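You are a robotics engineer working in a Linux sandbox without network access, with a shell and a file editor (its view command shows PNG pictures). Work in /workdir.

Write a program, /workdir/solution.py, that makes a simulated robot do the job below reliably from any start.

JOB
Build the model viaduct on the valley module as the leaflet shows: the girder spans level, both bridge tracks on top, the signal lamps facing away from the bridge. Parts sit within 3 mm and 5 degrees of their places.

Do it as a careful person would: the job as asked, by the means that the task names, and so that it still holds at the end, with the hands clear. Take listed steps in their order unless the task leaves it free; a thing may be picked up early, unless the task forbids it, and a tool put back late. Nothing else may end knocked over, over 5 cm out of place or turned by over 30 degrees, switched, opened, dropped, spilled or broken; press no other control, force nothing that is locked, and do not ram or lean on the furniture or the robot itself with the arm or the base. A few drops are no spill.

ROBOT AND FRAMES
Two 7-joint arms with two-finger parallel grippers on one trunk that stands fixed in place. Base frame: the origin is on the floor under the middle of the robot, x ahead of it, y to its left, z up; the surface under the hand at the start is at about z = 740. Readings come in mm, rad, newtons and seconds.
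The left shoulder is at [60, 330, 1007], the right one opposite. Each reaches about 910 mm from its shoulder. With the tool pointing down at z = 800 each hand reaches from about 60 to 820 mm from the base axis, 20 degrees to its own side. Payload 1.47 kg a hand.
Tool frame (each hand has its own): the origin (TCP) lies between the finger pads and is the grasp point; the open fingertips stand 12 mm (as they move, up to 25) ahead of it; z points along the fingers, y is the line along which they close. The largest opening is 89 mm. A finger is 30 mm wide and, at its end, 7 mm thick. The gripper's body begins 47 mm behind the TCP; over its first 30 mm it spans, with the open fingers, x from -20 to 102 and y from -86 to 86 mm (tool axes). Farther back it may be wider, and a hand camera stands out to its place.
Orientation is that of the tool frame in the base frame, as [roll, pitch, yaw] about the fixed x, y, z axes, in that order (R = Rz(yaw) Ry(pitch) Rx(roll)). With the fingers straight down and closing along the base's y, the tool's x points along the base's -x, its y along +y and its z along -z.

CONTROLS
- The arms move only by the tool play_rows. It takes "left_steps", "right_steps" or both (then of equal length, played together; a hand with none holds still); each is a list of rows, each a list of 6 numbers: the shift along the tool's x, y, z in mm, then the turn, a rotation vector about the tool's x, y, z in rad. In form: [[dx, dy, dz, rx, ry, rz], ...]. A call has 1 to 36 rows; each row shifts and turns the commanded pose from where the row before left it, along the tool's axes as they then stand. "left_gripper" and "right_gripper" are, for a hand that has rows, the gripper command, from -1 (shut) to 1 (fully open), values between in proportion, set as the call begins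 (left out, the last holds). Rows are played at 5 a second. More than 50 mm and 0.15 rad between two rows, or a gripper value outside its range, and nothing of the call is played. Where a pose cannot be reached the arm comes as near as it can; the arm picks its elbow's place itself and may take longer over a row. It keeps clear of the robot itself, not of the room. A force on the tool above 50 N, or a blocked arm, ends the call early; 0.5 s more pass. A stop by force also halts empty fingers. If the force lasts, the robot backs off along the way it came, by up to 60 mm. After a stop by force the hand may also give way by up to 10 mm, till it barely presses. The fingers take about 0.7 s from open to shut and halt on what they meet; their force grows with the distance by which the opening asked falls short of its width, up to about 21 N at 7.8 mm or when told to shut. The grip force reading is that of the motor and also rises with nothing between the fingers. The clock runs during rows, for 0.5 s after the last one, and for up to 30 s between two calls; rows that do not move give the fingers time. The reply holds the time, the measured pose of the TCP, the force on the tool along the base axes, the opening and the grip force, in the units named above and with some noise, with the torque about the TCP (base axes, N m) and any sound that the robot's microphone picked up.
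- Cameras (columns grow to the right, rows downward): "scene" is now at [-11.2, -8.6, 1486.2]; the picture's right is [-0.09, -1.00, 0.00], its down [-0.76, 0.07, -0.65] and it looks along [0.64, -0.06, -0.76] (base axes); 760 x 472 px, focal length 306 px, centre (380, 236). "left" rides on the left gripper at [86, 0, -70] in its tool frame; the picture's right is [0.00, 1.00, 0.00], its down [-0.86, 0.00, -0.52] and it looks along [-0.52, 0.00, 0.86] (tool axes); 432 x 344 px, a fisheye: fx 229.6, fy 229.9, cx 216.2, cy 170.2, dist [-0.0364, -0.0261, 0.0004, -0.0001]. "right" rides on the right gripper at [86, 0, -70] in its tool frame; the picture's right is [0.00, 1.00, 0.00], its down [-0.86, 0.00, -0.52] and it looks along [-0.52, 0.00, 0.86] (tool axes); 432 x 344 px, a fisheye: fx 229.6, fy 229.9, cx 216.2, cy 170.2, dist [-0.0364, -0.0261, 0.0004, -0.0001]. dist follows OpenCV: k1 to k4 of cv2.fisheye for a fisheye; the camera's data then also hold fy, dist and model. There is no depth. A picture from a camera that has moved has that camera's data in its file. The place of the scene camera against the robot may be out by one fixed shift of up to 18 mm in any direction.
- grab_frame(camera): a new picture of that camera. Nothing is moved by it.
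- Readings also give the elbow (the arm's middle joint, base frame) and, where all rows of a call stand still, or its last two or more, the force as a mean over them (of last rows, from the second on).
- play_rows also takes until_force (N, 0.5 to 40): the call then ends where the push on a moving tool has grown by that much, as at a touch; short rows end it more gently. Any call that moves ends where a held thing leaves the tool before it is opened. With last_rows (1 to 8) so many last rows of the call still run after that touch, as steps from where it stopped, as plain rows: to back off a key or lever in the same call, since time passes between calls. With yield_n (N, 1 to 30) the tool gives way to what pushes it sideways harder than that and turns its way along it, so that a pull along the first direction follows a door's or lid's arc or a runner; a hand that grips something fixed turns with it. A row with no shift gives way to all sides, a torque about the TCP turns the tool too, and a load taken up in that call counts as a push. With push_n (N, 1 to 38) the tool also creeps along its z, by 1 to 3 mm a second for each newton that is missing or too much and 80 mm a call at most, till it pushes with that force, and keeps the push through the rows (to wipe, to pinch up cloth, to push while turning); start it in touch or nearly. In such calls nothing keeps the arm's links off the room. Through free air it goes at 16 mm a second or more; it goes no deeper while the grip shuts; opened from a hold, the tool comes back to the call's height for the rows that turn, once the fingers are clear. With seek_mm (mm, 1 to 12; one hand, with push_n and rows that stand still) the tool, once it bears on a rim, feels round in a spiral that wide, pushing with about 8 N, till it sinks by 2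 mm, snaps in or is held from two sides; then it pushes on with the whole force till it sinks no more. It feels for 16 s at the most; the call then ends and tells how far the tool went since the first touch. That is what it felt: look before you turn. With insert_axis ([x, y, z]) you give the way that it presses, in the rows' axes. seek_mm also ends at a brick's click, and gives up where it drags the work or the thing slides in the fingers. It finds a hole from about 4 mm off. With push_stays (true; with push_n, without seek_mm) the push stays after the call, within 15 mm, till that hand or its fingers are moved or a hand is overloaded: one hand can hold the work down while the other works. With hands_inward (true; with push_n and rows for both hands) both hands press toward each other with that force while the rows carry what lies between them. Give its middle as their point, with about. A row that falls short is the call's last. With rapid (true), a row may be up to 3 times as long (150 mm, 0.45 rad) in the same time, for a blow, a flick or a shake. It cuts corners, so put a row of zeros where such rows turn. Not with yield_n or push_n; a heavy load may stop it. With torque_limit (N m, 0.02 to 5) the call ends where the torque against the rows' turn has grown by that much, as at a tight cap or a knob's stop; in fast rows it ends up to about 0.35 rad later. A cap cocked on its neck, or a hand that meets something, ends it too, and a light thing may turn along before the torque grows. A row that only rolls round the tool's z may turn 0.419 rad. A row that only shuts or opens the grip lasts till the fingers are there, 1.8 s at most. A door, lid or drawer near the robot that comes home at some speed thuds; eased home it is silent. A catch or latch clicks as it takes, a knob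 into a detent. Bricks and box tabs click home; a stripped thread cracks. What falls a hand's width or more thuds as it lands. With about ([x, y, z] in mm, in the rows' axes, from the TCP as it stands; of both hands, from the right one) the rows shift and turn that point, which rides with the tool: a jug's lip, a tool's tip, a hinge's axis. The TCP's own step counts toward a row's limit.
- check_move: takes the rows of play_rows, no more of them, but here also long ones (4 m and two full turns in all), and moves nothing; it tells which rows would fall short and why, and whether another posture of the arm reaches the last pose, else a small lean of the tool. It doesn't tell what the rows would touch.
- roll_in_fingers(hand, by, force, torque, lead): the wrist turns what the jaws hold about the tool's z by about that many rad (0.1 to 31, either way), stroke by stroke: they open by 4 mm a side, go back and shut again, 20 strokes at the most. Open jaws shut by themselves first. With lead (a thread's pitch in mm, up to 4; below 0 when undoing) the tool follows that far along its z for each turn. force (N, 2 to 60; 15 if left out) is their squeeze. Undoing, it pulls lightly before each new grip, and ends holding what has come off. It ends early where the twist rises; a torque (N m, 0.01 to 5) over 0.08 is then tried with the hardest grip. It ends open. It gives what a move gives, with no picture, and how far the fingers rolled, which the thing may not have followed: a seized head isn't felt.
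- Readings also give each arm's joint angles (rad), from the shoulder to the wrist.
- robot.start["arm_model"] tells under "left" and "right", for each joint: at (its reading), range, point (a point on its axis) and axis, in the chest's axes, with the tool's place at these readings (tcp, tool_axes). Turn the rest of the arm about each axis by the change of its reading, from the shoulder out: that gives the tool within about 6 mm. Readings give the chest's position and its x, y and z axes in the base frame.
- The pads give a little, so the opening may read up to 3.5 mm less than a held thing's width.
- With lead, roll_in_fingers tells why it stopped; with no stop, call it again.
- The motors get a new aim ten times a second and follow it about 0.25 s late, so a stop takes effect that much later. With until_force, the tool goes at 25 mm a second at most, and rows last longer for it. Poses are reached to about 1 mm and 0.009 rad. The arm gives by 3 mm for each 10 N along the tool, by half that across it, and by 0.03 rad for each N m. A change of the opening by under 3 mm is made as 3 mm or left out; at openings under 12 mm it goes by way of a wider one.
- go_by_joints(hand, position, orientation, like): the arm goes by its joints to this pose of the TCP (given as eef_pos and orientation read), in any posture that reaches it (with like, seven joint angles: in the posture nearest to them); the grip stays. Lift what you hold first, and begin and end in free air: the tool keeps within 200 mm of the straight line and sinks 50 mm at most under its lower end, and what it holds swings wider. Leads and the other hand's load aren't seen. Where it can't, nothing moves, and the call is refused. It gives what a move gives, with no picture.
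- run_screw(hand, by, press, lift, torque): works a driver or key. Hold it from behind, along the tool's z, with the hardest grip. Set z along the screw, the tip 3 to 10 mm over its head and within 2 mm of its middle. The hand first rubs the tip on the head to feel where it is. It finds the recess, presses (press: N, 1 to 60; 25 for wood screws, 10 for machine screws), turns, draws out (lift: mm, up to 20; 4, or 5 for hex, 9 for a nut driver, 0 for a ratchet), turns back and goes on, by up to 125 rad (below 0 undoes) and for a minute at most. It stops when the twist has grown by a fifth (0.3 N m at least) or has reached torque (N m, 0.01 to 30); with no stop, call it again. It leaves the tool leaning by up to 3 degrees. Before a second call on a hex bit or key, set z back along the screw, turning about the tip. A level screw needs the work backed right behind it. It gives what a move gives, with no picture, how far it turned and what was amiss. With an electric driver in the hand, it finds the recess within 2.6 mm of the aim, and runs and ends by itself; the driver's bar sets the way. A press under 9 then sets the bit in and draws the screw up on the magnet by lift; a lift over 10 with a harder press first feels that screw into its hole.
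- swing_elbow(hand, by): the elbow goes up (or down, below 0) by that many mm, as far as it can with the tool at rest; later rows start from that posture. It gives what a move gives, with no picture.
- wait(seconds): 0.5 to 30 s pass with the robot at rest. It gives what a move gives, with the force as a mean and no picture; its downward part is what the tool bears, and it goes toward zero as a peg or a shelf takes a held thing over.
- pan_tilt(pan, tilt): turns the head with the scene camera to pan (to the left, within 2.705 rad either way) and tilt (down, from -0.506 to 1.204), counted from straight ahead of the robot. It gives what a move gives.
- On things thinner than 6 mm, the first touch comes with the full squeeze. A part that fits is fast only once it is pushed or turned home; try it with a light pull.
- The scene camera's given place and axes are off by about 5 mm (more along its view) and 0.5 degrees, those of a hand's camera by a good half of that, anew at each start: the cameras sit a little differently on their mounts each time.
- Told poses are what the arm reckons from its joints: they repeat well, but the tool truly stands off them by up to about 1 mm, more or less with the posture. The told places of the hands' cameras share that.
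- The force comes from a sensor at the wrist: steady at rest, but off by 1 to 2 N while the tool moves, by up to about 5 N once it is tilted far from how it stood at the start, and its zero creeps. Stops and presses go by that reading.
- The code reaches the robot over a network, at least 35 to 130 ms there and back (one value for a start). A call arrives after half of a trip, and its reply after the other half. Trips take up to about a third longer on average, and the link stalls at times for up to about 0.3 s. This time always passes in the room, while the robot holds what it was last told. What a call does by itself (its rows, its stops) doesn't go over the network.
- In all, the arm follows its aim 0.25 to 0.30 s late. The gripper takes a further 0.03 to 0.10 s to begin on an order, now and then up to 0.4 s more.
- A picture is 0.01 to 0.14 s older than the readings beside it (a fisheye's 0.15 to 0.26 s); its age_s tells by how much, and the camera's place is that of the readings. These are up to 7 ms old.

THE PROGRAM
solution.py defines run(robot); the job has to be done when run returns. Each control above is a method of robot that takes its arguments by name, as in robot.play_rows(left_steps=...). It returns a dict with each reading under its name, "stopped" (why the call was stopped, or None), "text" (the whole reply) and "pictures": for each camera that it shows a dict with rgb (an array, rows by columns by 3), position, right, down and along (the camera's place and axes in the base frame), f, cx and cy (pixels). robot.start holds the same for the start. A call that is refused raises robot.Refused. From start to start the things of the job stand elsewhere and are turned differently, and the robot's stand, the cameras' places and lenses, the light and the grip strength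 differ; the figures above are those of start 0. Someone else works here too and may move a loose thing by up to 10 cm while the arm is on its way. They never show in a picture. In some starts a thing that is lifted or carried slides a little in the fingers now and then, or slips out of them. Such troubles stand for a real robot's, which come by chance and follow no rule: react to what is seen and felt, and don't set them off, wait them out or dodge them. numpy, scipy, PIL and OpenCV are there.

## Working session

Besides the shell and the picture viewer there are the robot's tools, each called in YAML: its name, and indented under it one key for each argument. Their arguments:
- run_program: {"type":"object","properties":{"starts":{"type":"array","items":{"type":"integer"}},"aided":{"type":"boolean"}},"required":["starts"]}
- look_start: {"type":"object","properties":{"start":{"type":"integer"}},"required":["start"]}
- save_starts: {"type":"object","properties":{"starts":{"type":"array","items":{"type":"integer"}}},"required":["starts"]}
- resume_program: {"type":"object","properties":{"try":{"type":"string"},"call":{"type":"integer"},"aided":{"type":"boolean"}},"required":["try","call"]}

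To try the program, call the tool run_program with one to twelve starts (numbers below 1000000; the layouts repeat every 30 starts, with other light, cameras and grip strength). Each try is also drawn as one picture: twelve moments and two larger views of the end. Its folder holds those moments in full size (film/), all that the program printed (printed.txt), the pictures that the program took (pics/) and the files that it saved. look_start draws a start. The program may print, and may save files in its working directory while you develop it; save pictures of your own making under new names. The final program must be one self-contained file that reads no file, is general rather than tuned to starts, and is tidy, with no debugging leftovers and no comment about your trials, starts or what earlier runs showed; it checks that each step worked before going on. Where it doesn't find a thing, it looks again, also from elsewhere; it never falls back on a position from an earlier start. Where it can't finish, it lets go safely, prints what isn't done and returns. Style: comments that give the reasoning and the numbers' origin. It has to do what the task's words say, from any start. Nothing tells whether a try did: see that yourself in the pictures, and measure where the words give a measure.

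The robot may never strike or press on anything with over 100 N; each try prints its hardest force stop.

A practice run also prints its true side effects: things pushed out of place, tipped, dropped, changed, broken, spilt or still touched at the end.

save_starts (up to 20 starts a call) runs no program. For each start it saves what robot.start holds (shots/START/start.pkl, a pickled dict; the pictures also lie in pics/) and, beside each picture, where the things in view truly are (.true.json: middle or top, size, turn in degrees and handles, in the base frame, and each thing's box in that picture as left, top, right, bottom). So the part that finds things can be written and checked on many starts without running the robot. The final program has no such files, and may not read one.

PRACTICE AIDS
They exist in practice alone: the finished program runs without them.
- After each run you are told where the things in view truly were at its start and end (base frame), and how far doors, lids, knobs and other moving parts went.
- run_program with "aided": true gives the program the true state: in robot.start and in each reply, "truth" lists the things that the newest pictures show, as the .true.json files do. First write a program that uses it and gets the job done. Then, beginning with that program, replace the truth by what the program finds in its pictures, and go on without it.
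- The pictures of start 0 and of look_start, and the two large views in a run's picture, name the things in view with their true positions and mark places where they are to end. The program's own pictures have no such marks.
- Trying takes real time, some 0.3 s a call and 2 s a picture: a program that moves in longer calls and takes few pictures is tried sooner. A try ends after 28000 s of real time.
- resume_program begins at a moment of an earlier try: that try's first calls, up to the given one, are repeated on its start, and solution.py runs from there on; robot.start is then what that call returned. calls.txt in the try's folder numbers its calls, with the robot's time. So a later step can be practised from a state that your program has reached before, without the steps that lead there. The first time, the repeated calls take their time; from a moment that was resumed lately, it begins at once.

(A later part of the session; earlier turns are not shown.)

View /workdir/v/a.png

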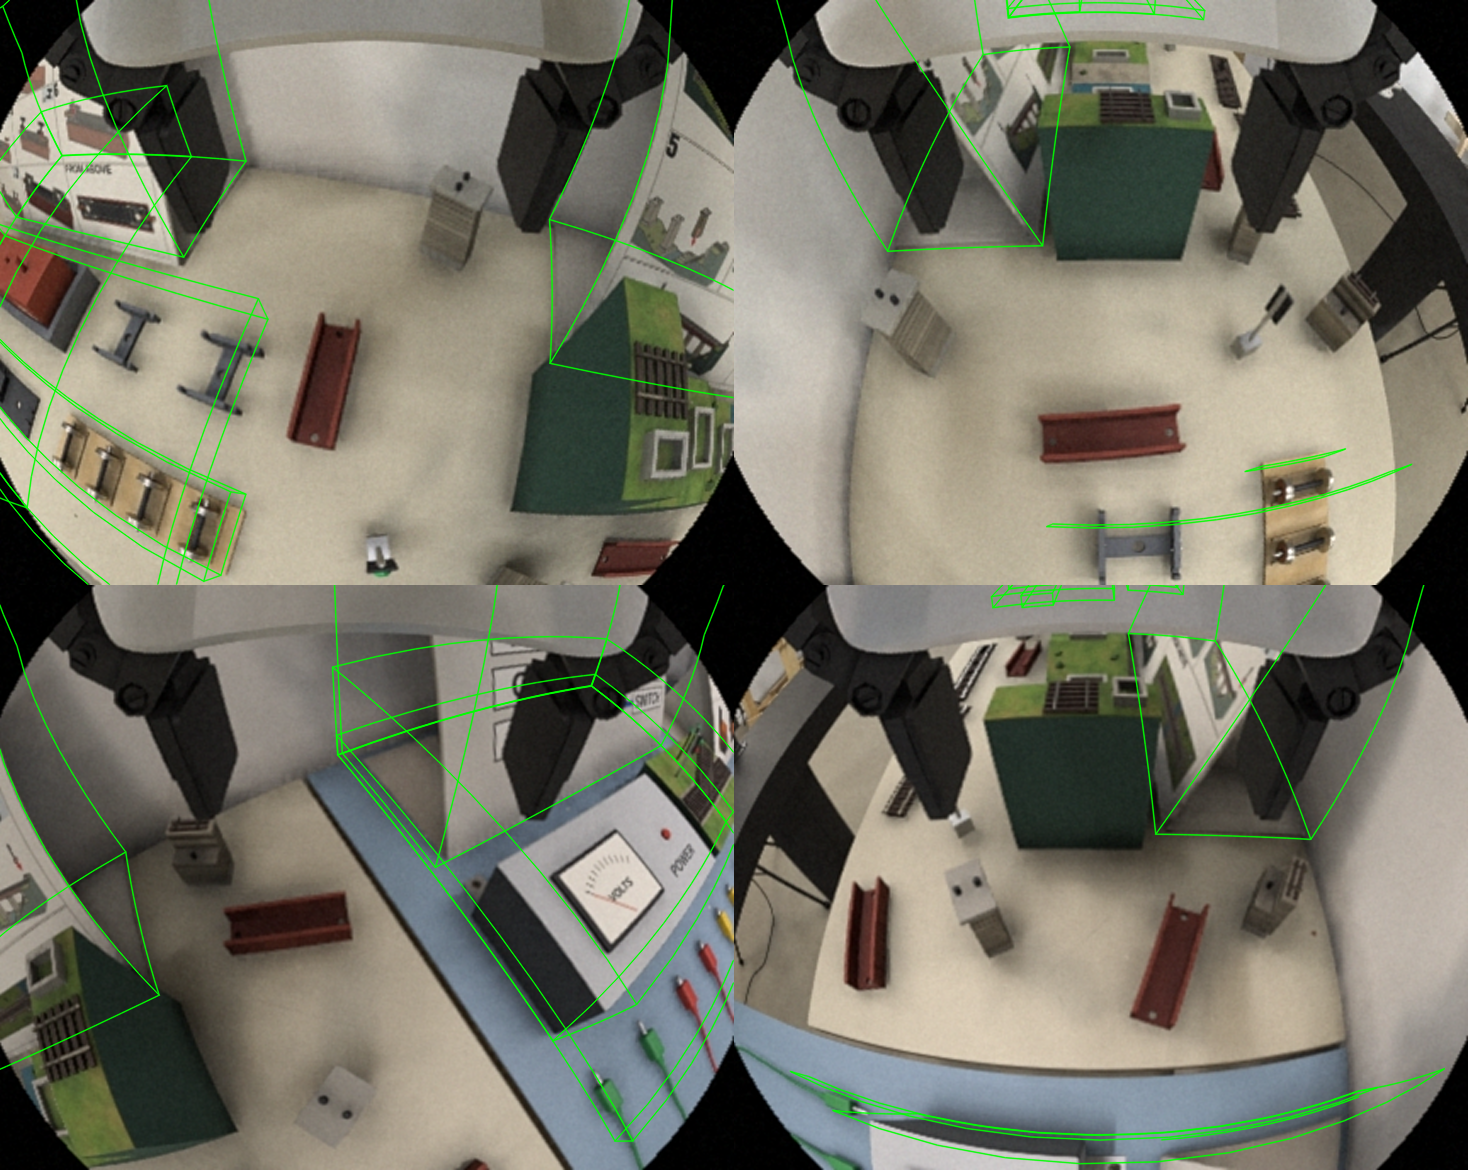

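```bash
cd /workdir && ls && wc -l src/* && cat src/a_geom.py src/b_shapes.py
```

```text
ba.py
ba0.pkl
cal0.pkl
dev.py
dims.py
dims_fing.py
dims_mod.py
dims_parts.py
kin.py
lay.py
lib0.py
me.py
mk.py
o0
o1
pics
runs
shots
solution.py
src
start0
stats.py
t1.py
t2.py
t3.py
tr.py
v
vz.py
x_collect.py
x_lat.py
  188 src/a_geom.py
  165 src/b_shapes.py
  133 src/c_view.py
  103 src/d_room.py
  121 src/e_move.py
  149 src/f_find.py
  105 src/g_plan.py
  964 total
import collections
import functools
import itertools

import cv2
import numpy as np
from scipy.spatial.transform import Rotation


# ---------------------------------------------------------------- rigid poses (4 x 4, mm)

def pose(shift=(0, 0, 0), turn=(0, 0, 0)):
    """A pose from a shift and a rotation vector."""
    T = np.eye(4)
    T[:3, :3] = cv2.Rodrigues(np.array(turn, float))[0]
    T[:3, 3] = shift
    return T


def pose_along(origin, axes):
    """A pose from its origin and its three axes, which may be rounded."""
    return pose(origin, Rotation.from_matrix(np.transpose(axes)).as_rotvec())


def turn_x(degrees):
    return pose(turn=(np.radians(degrees), 0, 0))


def turn_y(degrees):
    return pose(turn=(0, np.radians(degrees), 0))


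def turn_z(degrees):
    return pose(turn=(0, 0, np.radians(degrees)))


def inv(T):
    out = np.eye(4)
    out[:3, :3] = T[:3, :3].T
    out[:3, 3] = -T[:3, :3].T @ T[:3, 3]
    return out


def apply(T, points):
    return np.asarray(points) @ T[:3, :3].T + T[:3, 3]


def shifted(T, shift):
    """T moved along the base's axes."""
    return pose(shift) @ T


def nudged(T, twist):
    """T moved by a shift and a rotation vector along its own axes."""
    return T @ pose(twist[:3], twist[3:6])


def turn_of(T):
    return Rotation.from_matrix(T[:3, :3]).as_rotvec()


def gap(A, B):
    """How far two poses are apart, in mm and degrees."""
    D = inv(A) @ B
    return np.linalg.norm(D[:3, 3]), np.degrees(np.linalg.norm(turn_of(D)))


def unit(v):
    return v / np.linalg.norm(v, axis=-1, keepdims=True)


# ---------------------------------------------------------------- shapes made of convex blocks

FACES = ((0, 1, 3, 2), (4, 5, 7, 6), (0, 1, 5, 4), (2, 3, 7, 6), (0, 2, 6, 4), (1, 3, 7, 5))


def block(x, y, z, top_x=None, top_y=None):
    """The eight corners of a box, or of a tapered one if its top has other limits."""
    x, y = [(-a, a) if np.isscalar(a) else a for a in (x, y)]
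    top_x, top_y = [low if a is None else (-a, a) if np.isscalar(a) else a for a, low in ((top_x, x), (top_y, y))]
    return np.array([((x, top_x)[k][i], (y, top_y)[k][j], z[k]) for i, j, k in itertools.product((0, 1), repeat=3)], float)


def ring(x, y, z):
    """The four sides of a level rectangle."""
    c = block(x, y, (z, z))[[0, 2, 6, 4]]
    return list(zip(c, np.roll(c, 1, axis=0)))


def spread(length, spacing):
    """Evenly spread fractions of a length, clear of its ends."""
    n = max(1, round(length / spacing))
    return (np.arange(n) + 0.5) / n


class Solid:
    """A union of convex blocks, for telling what it hides and how near things come to it."""

    def __init__(self, blocks):
        self.blocks = np.array(blocks, float)
        faces = self.blocks[:, FACES]
        normals = unit(np.cross(faces[:, :, 2] - faces[:, :, 0], faces[:, :, 3] - faces[:, :, 1]))
        outward = faces.mean(2) - self.blocks.mean(1)[:, None]
        self.normals = normals * np.sign((normals * outward).sum(-1))[..., None]
        self.offsets = (self.normals * faces.mean(2)).sum(-1)

    def heights(self, points):
        """How far points lie outside each face of each block: faces by blocks by points."""
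        flat = self.normals.transpose(1, 0, 2).reshape(-1, 3) @ np.transpose(points) - self.offsets.T.reshape(-1, 1)
        return flat.reshape(6, len(self.blocks), -1)

    def distance(self, points):
        """Distance from the surface, below 0 inside; off a corner it errs on the near side."""
        return self.heights(points).max(0).min(0)

    def hides(self, eye, points, grow):
        """Whether the lines from the eye to the points pass through the solid grown by so many mm."""
        start, end = self.heights([eye]) - grow, self.heights(points) - grow
        with np.errstate(divide='ignore', invalid='ignore'):
            cross = start / (start - end)
        enter = np.where(start > 0, np.where(end < 0, cross, 2), 0).max(0)
        leave = np.where((start <= 0) & (end > 0), cross, 1).min(0)
        return (enter < leave).any(0)

    def skin(self, spacing):
        """Points on the open surface, with their normals, the areas they stand for and their blocks."""
        rows = []
        for b, corners in enumerate(self.blocks):
            for face, normal in zip(corners[FACES, :], self.normals[b]):
                a, c = np.linalg.norm(face[1] - face[0]), np.linalg.norm(face[3] - face[0])
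                s, t = [g.reshape(-1, 1) for g in np.meshgrid(spread(a, spacing), spread(c, spacing))]
                points = (face[0] * (1 - s) + face[1] * s) * (1 - t) + (face[3] * (1 - s) + face[2] * s) * t
                rows.append(np.c_[points, np.tile([*normal, a * c / len(s), b], (len(s), 1))])
        rows = np.concatenate(rows)
        rows = rows[self.distance(rows[:, :3] + 0.3 * rows[:, 3:6]) > 0.1]
        return rows[:, :3], rows[:, 3:6], rows[:, 6], rows[:, 7].astype(int)

    def cloud(self, spacing):
        """Points on the faces, edges and corners, for testing clearance."""
        points = [self.skin(spacing)[0], self.blocks.reshape(-1, 3)]
        for corners in self.blocks:
            for i, j, _, _ in EDGES:
                points.append(corners[i] + np.outer(spread(np.linalg.norm(corners[j] - corners[i]), spacing),
                                                    corners[j] - corners[i]))
        points = np.concatenate(points)
        return points[self.distance(points) > -0.2]


# Each edge of a block: its two corners and the two faces that meet there.
EDGES = [(*sorted(set(FACES[a]) & set(FACES[b])), a, b)
         for a, b in itertools.combinations(range(6), 2) if set(FACES[a]) & set(FACES[b])]


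class Shape(Solid):
    """A solid with short pieces of the edges that a camera can make out on it.

    Of the blocks listed in `sharp` every open edge counts, of those in `outlined` only what is an
    outline from the eye (dark or thin things show no inner edges); `lines` are further edges.
    """

    def __init__(self, blocks, sharp=(), outlined=(), lines=(), spacing=4.0):
        super().__init__(blocks)
        rows = []

        def add(a, b, first, second, outline):
            length = np.linalg.norm(b - a)
            for s in spread(length, spacing):
                rows.append([*(a + s * (b - a)), *((b - a) / length * min(length, spacing)), *first, *second, outline])

        for b in (*sharp, *outlined):
            for i, j, first, second in EDGES:
                add(self.blocks[b, i], self.blocks[b, j], self.normals[b, first], self.normals[b, second], b in outlined)
        if rows:
            # An edge against which another block lies, on either of its faces, is not open.
            r = np.array(rows)
            across = 0.3 * (r[:, 6:9] - r[:, 9:12])
            rows = list(r[(self.distance(r[:, :3] + across) > 0) & (self.distance(r[:, :3] - across) > 0)])
        for a, b in lines:
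            add(np.array(a, float), np.array(b, float), (0, 0, 0), (0, 0, 0), False)
        rows = np.array(rows)
        self.points, self.pieces = rows[:, :3], rows[:, 3:6]
        self.sides, self.outline_only = rows[:, 6:12].reshape(-1, 2, 3), rows[:, 12] > 0

    def facing(self, eye):
        """Which pieces of edge the shape itself lets an eye see."""
        toward = (self.sides * (eye - self.points)[:, None]).sum(-1)
        seen = (toward.max(1) >= 0) & (~self.outline_only | (toward.min(1) < 0))
        return seen & ~self.hides(eye, self.points, -0.25)


# ---------------------------------------------------------------- the kit, the bench and the gripper
# All sizes were measured in hand camera pictures. A part's frame lies in the middle of its
# underside with z up; its x runs along the bridge once it is built in.

TABLE = 740.0


def mirrored(blocks):
    """The blocks and their images across y = 0."""
    return [*blocks, *(b[[2, 3, 0, 1, 6, 7, 4, 5]] * (1, -1, 1) for b in blocks)]


def pin(x, z):
    return block((x - 1.8, x + 1.8), 1.8, (z, z + 5.5))


def pier_shape(height):
    """A foot, a tapered shaft and a cap with two pins, one for each span."""
    cap = height - 6
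    return Shape([block(10, 19, (0, 10)), block(10, 19, (10, cap - 4), 8, 16), block(12, 19, (cap - 4, cap)),
                  pin(-6.4, cap), pin(6.4, cap)], sharp=(0, 1, 2), outlined=(3, 4))


def abutment_shape():
    """A foot and a body with one pin; its back wall, at +x, carries a stub of track."""
    return Shape([block(10, 19, (0, 10)), block(12, 19, (10, 36)), block((0.7, 12), 19, (36, 55.7)),
                  pin(-6.3, 36), block((2.5, 11), 15.4, (55.7, 58.5))], sharp=(0, 1, 2), outlined=(3,), spacing=3.0)


def span_shape():
    """A trough between two girders, with a hole at each end of its floor."""
    around = np.linspace(0, 2 * np.pi, 7)
    rims = [np.c_[x + 2.6 * np.cos(around), 2.6 * np.sin(around), np.full(7, 3.0)] for x in (-37.4, 37.4)]
    return Shape([block(43.3, 10.9, (0, 3)), *mirrored([block(43.3, (10.9, 14), (0, 20))])], sharp=(0, 1, 2),
                 lines=[pair for rim in rims for pair in zip(rim, rim[1:])], spacing=3.0)


def track_shape():
    """A keel that drops between the girders, 27 sleepers and two rails."""
    sleepers = [block((x - 1.5, x + 1.5), 15.4, (4.7, 7.3)) for x in 6.52 * np.arange(-13, 14)]
    blocks = [block(87.9, 9.9, (0, 4.7)), *sleepers, *mirrored([block(87.9, (8.1, 9.4), (7.3, 9.8))])]
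    return Shape(blocks, outlined=range(len(blocks)), spacing=5.0)


def signal_shape():
    """A base, a mast and a flat head whose lamps face +x."""
    return Shape([block(8, 6, (0, 17)), block(1.3, 1.3, (17, 82)), block((2.5, 4), 7, (50, 78))],
                 sharp=(0,), outlined=(1, 2), spacing=3.0)


# The module's frame: x away from the robot, y along the bridge to the left, z up from the table.
GROUND = ((228, 128), (191, 128), (191, 72), (160.5, 72), (103.5, 46), (73, 46), (15.5, 14), (-14, 14),
          (-20, 8.5), (-52, 8.5), (-73, 30), (-103.5, 30), (-160.5, 72), (-191, 72), (-191, 128), (-228, 128))
STONE_SOCKETS = ((0, 176, 72), (0, 88, 46), (0, 0, 14), (0, -88, 30), (0, -176, 72))
SIGNAL_SOCKETS = ((-33, 209, 128), (33, -209, 128))


def module_shape():
    blocks, lines = [], ring(50, 228, 0)
    for (y0, z0), (y1, z1) in zip(GROUND, GROUND[1:]):
        lines += [((x, y0, z0), (x, y1, z1)) for x in (-50, 50)]
        if y0 != y1:
            blocks.append(block(50, (y1, y0), (0, z0)))
            blocks[-1][[1, 5], 2] = z1
    lines += [((-50, y, 128), (50, y, 128)) for y in (-228, -191, 191, 228)]
    lines += [((x, y, 0), (x, y, 128)) for x in (-50, 50) for y in (-228, 228)]
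    # Each socket is a rim: its outer and inner half sizes, its height and that of its inner edge.
    for sockets, outer, inner, top, lip in ((STONE_SOCKETS, (23.6, 14.6), (19.5, 10.4), 9, 7.8),
                                            (SIGNAL_SOCKETS, (9.5, 11.5), (6.4, 8.4), 8, 7.3)):
        walls = [*mirrored([block(outer[0], (inner[1], outer[1]), (0, lip))]),
                 block((inner[0], outer[0]), outer[1], (0, lip)), block((-outer[0], -inner[0]), outer[1], (0, lip))]
        for at in sockets:
            blocks += [wall + at for wall in walls]
            lines += [(a + at, b + at) for a, b in ring(*outer, 0) + ring(*outer, top) + ring(*inner, lip)]
    return Shape(blocks, lines=lines)


MODULE = module_shape()

# What stands round the module on the bench, in the module's frame: the wall, the leaflet on its
# leaning stand, and the other kits to the left and the right with their own leaflets.
BENCH = [block((208, 400), 900, (0, 900)), block((62, 210), 213, (0, 293), top_x=(156, 210)),
         block((-145, -80), (396, 900), (0, 30)), block((-215, 45), (425, 900), (0, 30)),
         block((-215, 210), (600, 900), (0, 100)), block((80, 210), (525, 900), (0, 320)),
         block((-215, 210), (-900, -440), (0, 25)), block((-105, 210), (-900, -440), (0, 100)),
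         block((55, 210), (-900, -445), (0, 320))]
TABLE_TOP = ((-215, 208), (-400, 440))


class Kind:
    """A kind of part.

    `faces` lists the ways to grip it: the turn of the closing line from the part's y, the width
    there, the height and the x where the pads should bear, and how low the fingertips go.
    `sink` is how far it enters its seat. `turns` are the turns about z that leave it the same.
    `rough` is its shape as seen from afar.
    """

    def __init__(self, name, shape, faces, sink, turns=(0, 180), rough=None):
        self.name, self.shape, self.faces, self.sink, self.turns = name, shape, faces, sink, turns
        self.rough = rough or shape
        corners = shape.blocks.reshape(-1, 3)
        self.low, self.high = corners.min(0), corners.max(0)
        self.middle = (self.low + self.high) / 2
        self.hull = Solid([block(*zip(self.low, self.high))])
        self.cloud = self.hull.cloud(5.0)


def pier_kind(name, height):
    # Only the cap has parallel sides; with the tips 15 mm under it, it lies in the pads' middle.
    return Kind(name, pier_shape(height), [(0, 38, height - 8, 0, height - 25), (90, 24, height - 8, 0, height - 25)], 9)


SHORT, MEDIUM, TALL = pier_kind('short pier', 68), pier_kind('medium pier', 84), pier_kind('tall pier', 100)
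# The bank stands 3 mm behind an abutment, so the 30 mm wide pads sit toward its front.
ABUTMENT = Kind('abutment', abutment_shape(), [(0, 38, 30, -4, 16), (0, 38, 30, -8, 16), (90, 24, 26, 0, 14)], 9, (0,))
SPAN = Kind('girder span', span_shape(), [(0, 28, 12, x, 2.5) for x in (0, -10, 10)], 6)
TRACK = Kind('bridge track', track_shape(), [(0, 30.8, 6, 0, 1.5)], 4.7,
             rough=Shape([block(87.9, 9.9, (0, 8))], outlined=(0,), lines=[((x, -10, 6), (x, 10, 6)) for x in (-87.9, 87.9)] * 3))
SIGNAL = Kind('signal', signal_shape(), [(0, 14, 64, 3, 48)], 8, (0,))

# The leaflet's steps in their order: what goes where in the module's frame, and how it is turned.
STEPS = [(ABUTMENT, STONE_SOCKETS[0], 90), (ABUTMENT, STONE_SOCKETS[4], -90),
         (SHORT, STONE_SOCKETS[1], 90), (TALL, STONE_SOCKETS[2], 90), (MEDIUM, STONE_SOCKETS[3], 90),
         *[(SPAN, (0, y, 108), 90) for y in (132, 44, -44, -132)],
         (TRACK, (0, 88.2, 123.3), 90), (TRACK, (0, -88.2, 123.3), 90),
         (SIGNAL, SIGNAL_SOCKETS[0], 90), (SIGNAL, SIGNAL_SOCKETS[1], -90)]

# The tool pointing straight down with its camera on the robot's side, and that camera on the tool.
DOWN = turn_y(180)
MOUNT = pose((86, 0, -70)) @ turn_y(-31.1) @ turn_z(90)


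def fingertip(opening):
    """How far the fingertips stand ahead of the TCP: they swing on links 55 mm long."""
    return np.sqrt(55 ** 2 - (opening / 2 - 9) ** 2) - 30


@functools.lru_cache(None)
def gripper(opening):
    """The hand as a solid in the tool's frame."""
    y, tip = opening / 2, fingertip(opening)
    knuckle, knuckle_z = np.interp(opening, (0, 30, 60, 89), (54, 66, 77, 86)), np.interp(opening, (30, 89), (-47, -68))
    finger = [block(15, (y, y + 7), (tip - 42, tip)),
              block(9, (y, y + 12.5), (tip - 36, tip - 13)),
              block(12, (y + 2, y + 35), (tip - 60, tip - 33), top_y=(y + 2, y + 20)),
              block(16, (5, knuckle), (knuckle_z - 1, tip - 58), top_y=(y, y + 36)),
              block(16, (5, knuckle), (-95, knuckle_z))]
    return Solid([*mirrored(finger),
                  block(38, 45, (-155, -47), 21, 53),                           # the palm
                  block((-55, -20), 19, (-120, -80)),                           # its plug
                  block(52, 52, (-290, -155))])                                 # the wrist


CAMERA_BOX = Solid([block((73, 113), 14, (-103, -64)), block((30, 100), 14, (-128, -95))])


@functools.lru_cache(None)
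def gripper_cloud(opening):
    """Points all over the hand: close on the fingers, sparse farther up."""
    hand = gripper(opening)
    near, far = hand.cloud(3.0), hand.cloud(9.0)
    return np.concatenate([near[near[:, 2] > -25], far[far[:, 2] <= -25], CAMERA_BOX.cloud(7.0)])
```

```bash
cd /workdir && cat src/c_view.py src/d_room.py
```

```text
# ---------------------------------------------------------------- pictures and edge fitting

class View:
    """One picture with its camera's lens and place."""

    def __init__(self, picture):
        self.rgb = picture['rgb'].astype(np.float32)
        self.focal = np.array([picture['f'], picture.get('fy', picture['f'])])
        self.centre = np.array([picture['cx'], picture['cy']])
        self.dist = picture.get('dist') if picture.get('model') == 'fisheye' else None
        self.told = pose_along(picture['position'], [picture['right'], picture['down'], picture['along']])
        self.place = self.told
        self.in_front = []      # the robot's own solids with their poses
        smooth = cv2.GaussianBlur(self.rgb, (0, 0), 0.6)
        self.slopes = [cv2.Scharr(smooth, -1, dx, 1 - dx) / 32 for dx in (1, 0)]
        # Most of a picture is plain, so the lower slopes in its middle tell its grain.
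        self.grain = max(0.5, np.percentile(np.linalg.norm(self.slopes[0][40:-60, 90:-90], axis=2), 30))

    def pixels(self, points):
        """Where points given in the camera's axes lie in the picture."""
        side, depth = points[..., :2], points[..., 2:]
        if self.dist is None:
            return self.centre + self.focal * side / np.maximum(depth, 1.0)
        radius = np.hypot(side[..., :1], side[..., 1:]) + 1e-9
        angle = np.arctan2(radius, depth)
        bent = np.minimum(angle, 1.2) ** 2
        k = self.dist
        return self.centre + self.focal * side * (angle / radius * (1 + bent * (k[0] + bent * (k[1] + bent * (k[2] + bent * k[3])))))

    def project(self, points):
        return self.pixels(apply(inv(self.place), points))

    def covers(self, pixels, margin=4):
        """Whether pixels lie in the picture; a fisheye's goes black 222 px from its centre."""
        inside = ((pixels > margin) & (pixels < np.array(self.rgb.shape[1::-1]) - 1 - margin)).all(-1)
        if self.dist is not None:
            inside &= np.linalg.norm(pixels - self.centre, axis=-1) < 212 - margin
        return inside

    def sees(self, points, others=()):
        """Whether points lie in the picture with none of the robot or the other solids before them."""
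        seen = self.covers(self.project(points))
        for (solid, where), grow in [(s, 1.5) for s in self.in_front] + [(s, -0.25) for s in others]:
            if seen.any():
                back = inv(where)
                seen[seen] = ~solid.hides(apply(back, self.place[:3, 3]), apply(back, points[seen]), grow)
        return seen


def sample(image, pixels):
    """Reads an image between its pixels."""
    flat = np.asarray(pixels, np.float32).reshape(-1, 2)
    grid = np.resize(flat, (-(-len(flat) // 512), 512, 2))     # remap takes rows of under 32767
    values = cv2.remap(image, grid, None, cv2.INTER_LINEAR, borderMode=cv2.BORDER_REPLICATE)
    return values.reshape(-1, *image.shape[2:])[:len(flat)].reshape(*np.shape(pixels)[:-1], *image.shape[2:])


class Sighting:
    """The edges of one shape in one picture. `relative` turns fit parameters into its pose in the camera's axes."""

    def __init__(self, view, shape, where, relative, others=(), keep=None):
        self.view, self.relative = view, relative
        seen = shape.facing(apply(inv(where), view.place[:3, 3]))
        if keep is not None:
            seen &= keep
        seen[seen] = view.sees(apply(where, shape.points[seen]), others)
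        self.points, self.pieces = shape.points[seen], shape.pieces[seen]

    def pixels(self, x, points=None):
        return self.view.pixels(apply(self.relative(x), self.points if points is None else points))

    def contrast(self, x, steps):
        """The change of colour across each piece at steps along its normal, in units of the grain."""
        at = self.pixels(x)
        along = self.pixels(x, self.points + self.pieces / 2) - self.pixels(x, self.points - self.pieces / 2)
        normal = unit(along[:, ::-1] * (1, -1) + 1e-9)
        grid = (at[:, None, None] + normal[:, None, None] * steps[:, None, None]
                + along[:, None, None] * np.array([-1 / 3, 0, 1 / 3])[:, None])
        across = sum(sample(self.view.slopes[i], grid).mean(2) * normal[:, i, None, None] for i in (0, 1))
        return at, normal, np.linalg.norm(across, axis=-1) / self.view.grain

    def match(self, x, reach):
        """For each piece the likeliest edge within reach: its normal, its line's offset and a weight."""
        steps = np.arange(-reach - 0.5, reach + 0.75, 0.5)
        at, normal, strength = self.contrast(x, steps)
        before, middle, after = strength[:, :-2], strength[:, 1:-1], strength[:, 2:]
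        peaks = np.sqrt(middle) * ((middle >= before) & (middle > after))
        best = np.argmax(peaks * np.exp(-(steps[1:-1] / reach) ** 2), axis=1)
        pick = np.arange(len(at)), best
        offset = steps[1:-1][best] + 0.25 * (before - after)[pick] / np.minimum((before - 2 * middle + after)[pick], -1e-6)
        power = peaks[pick] ** 8
        # Grain alone gives peaks of about 1.5, so the weight is a half at 3.
        return normal, (at * normal).sum(1) + np.clip(offset, -reach, reach), power / (power + 3.0 ** 4)

    def support(self, x):
        """For each piece how well an edge in the picture bears it out, from 0 to 1."""
        if not len(self.points):
            return np.zeros(0)
        normal, line, weight = self.match(x, 1.5)
        return weight * np.exp(-((self.pixels(x) * normal).sum(1) - line) ** 2 / 1.5)


def fit(sightings, doubt, reaches, start=None):
    """Finds the parameters that lay the shapes' edges on the pictures' edges.

    Each parameter is expected within its `doubt` of zero. Edges are sought within each of the
    `reaches` (px) in turn. Returns the parameters, their standard errors and the mean support.
    """
    doubt = np.array(doubt, float)
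    x = np.zeros(len(doubt)) if start is None else np.array(start, float)
    sightings = [s for s in sightings if len(s.points)]
    if not sightings:
        return x, doubt, 0.0
    for reach in reaches:
        matches = [s.match(x, reach) for s in sightings]
        weight = np.concatenate([m[2] for m in matches])

        def misses(at):
            return np.concatenate([(s.pixels(at) * m[0]).sum(1) - m[1] for s, m in zip(sightings, matches)])

        miss = misses(x)
        slope = np.transpose([(misses(x + d) - miss) / 1e-3 for d in np.diag(doubt * 1e-3)])
        step = np.zeros(len(x))
        for _ in range(4):
            # Neighbouring pieces err alike, so each counts as good to 0.7 px though it reads finer.
            w = weight / (1 + ((miss + slope @ step) / (0.4 * reach)) ** 2) ** 2 / 0.7 ** 2
            normal = slope.T @ (slope * w[:, None]) + np.eye(len(x))
            step = -np.linalg.solve(normal, slope.T @ (w * miss) + x / doubt)
        x = x + step * doubt
    support = np.concatenate([s.support(x) for s in sightings]).mean()
    return x, np.sqrt(np.diag(np.linalg.inv(normal))) * doubt, support


# ---------------------------------------------------------------- free room and reach

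class Relief:
    """The bench as a map of heights in 1 mm cells. What clears it there also clears it on the way down."""

    CORNER, CELLS, MOST = np.array([-290, -700]), np.array([520, 1400]), 12

    def __init__(self, module, solids):
        self.back = inv(module)
        # The bare table is left out, as the fingertips have to come within a millimetre or two of it.
        heights = np.full(self.CELLS, -50, np.int16)
        for solid, where in solids:
            self.add(heights, Solid(apply(self.back @ where, solid.blocks)))
        self.grown = [heights]
        for step in range(self.MOST):
            brush = cv2.getStructuringElement((cv2.MORPH_RECT, cv2.MORPH_CROSS)[step % 2], (3, 3))
            self.grown.append(cv2.dilate(self.grown[-1], brush) + 1)
        self.grown = np.array(self.grown).reshape(self.MOST + 1, -1)

    def add(self, heights, solid):
        for corners, normals, offsets in zip(solid.blocks, solid.normals, solid.offsets):
            low, high = [np.clip(c[:2] - self.CORNER, 0, self.CELLS).astype(int) for c in (corners.min(0), corners.max(0) + 2)]
            x, y = np.ogrid[low[0]:high[0], low[1]:high[1]]
            top, bottom = np.inf, -np.inf
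            for (nx, ny, nz), offset in zip(normals, offsets):
                z = (offset + 0.3 - nx * (x + self.CORNER[0]) - ny * (y + self.CORNER[1])) / (nz if abs(nz) > 1e-6 else 1e-6)
                top, bottom = (top, np.maximum(bottom, z)) if nz < -1e-6 else (np.minimum(top, z), bottom)
            patch = heights[low[0]:high[0], low[1]:high[1]]
            patch[:] = np.where(top >= bottom, np.maximum(patch, top), patch)

    def room(self, cloud, poses, floor=-np.inf):
        """For each pose the mm between the cloud and the nearest thing, up to MOST.

        It is -1 where they meet, or where the cloud comes nearer to the table than `floor`.
        """
        rooms = []
        for where in np.reshape(poses, (-1, 4, 4)):
            points = apply(self.back @ where, cloud)
            cell = np.clip(points[:, :2] - self.CORNER + 0.5, 0, self.CELLS - 1).astype(int) @ (self.CELLS[1], 1)
            near = points[:, 2] <= self.grown[-1, cell]
            rooms.append((points[near, 2] > self.grown[:, cell[near]]).all(1).sum() * (points[:, 2].min() >= floor) - 1)
        return np.array(rooms)


def relief_of(module, parts):
    return Relief(module, [(MODULE, module), (Solid(BENCH), module),
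                           *[(part.kind.shape, part.where) for part in parts if part.where is not None]])


class Arm:
    """An arm's joints, as the start's arm model gives them."""

    def __init__(self, start, name):
        model = start['arm_model'][name]
        chest = pose_along(start['chest position'], start['chest axes'])
        self.zero, self.limits = np.array(model['at']), np.array(model['range'])
        self.points, self.axes = apply(chest, model['point']), unit(np.array(model['axis']) @ chest[:3, :3].T)
        self.tool = chest @ pose_along(model['tcp'], model['tool_axes'])
        self.shoulder = self.points[0]

    def forward(self, joints):
        """For rows of joint angles: the tool's poses, and each joint's point and axis."""
        T, step = np.tile(np.eye(4), (2, len(joints), 1, 1))
        points, axes = [], []
        for point, axis, angles in zip(self.points, self.axes, np.transpose(joints - self.zero)):
            points.append(T[:, :3, :3] @ point + T[:, :3, 3])
            axes.append(T[:, :3, :3] @ axis)
            step[:, :3, :3] = Rotation.from_rotvec(np.outer(angles, axis)).as_matrix()
            step[:, :3, 3] = point - step[:, :3, :3] @ point
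            T = T @ step
        return T @ self.tool, np.stack(points, 1), np.stack(axes, 1)

    def inverse(self, poses):
        """Joint angles with the elbow up for each pose; NaN where it is out of easy reach.

        The last joint only rolls the tool, so five joints are solved for the tool's place and
        pointing, and the third stays put. Its other values are tried where that fails.
        """
        poses = np.reshape(poses, (-1, 4, 4))
        found, free = np.full((len(poses), 7), np.nan), [0, 1, 3, 4, 5]
        for swivel in (0.0, 0.5, -0.5):
            todo = np.isnan(found[:, 0])
            goal = poses[todo]
            q = np.tile([0, 0.4, swivel, 1.6, 0, 1.2, 0], (len(goal), 1))
            out = goal[:, :3, 3] - self.shoulder
            q[:, 0] = np.arctan2(out[:, 1], out[:, 0]) * np.sign(self.axes[0, 2]) - swivel / 2
            for _ in range(14):
                T, points, axes = self.forward(q)
                tcp, pointing = T[:, None, :3, 3], T[:, None, :3, 2]
                miss = np.c_[(goal[:, :3, 3] - tcp[:, 0]) / 300, goal[:, :3, 2] - pointing[:, 0]]
                slope = np.concatenate([np.cross(axes, tcp - points) / 300, np.cross(axes, pointing)], 2)[:, free]
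                step = np.linalg.solve(slope @ slope.transpose(0, 2, 1) + 1e-4 * np.eye(5), slope @ miss[..., None])[..., 0]
                q[:, free] += step / np.maximum(1, np.abs(step).max(1, keepdims=True) / 0.5)
            q[:, 6] = np.arctan2((np.cross(T[:, :3, 0], goal[:, :3, 0]) * axes[:, 6]).sum(1), (T[:, :3, 0] * goal[:, :3, 0]).sum(1))
            good = (np.abs(miss).max(1) < 2e-3) & ((q > self.limits[:, 0] + 0.1) & (q < self.limits[:, 1] - 0.1)).all(1)
            # The elbow is straight at 0.4 rad and the arm follows rows badly near there.
            good &= q[:, 3] > 0.72
            found[np.flatnonzero(todo)[good]] = q[good]
            if good.all():
                break
        return found
```

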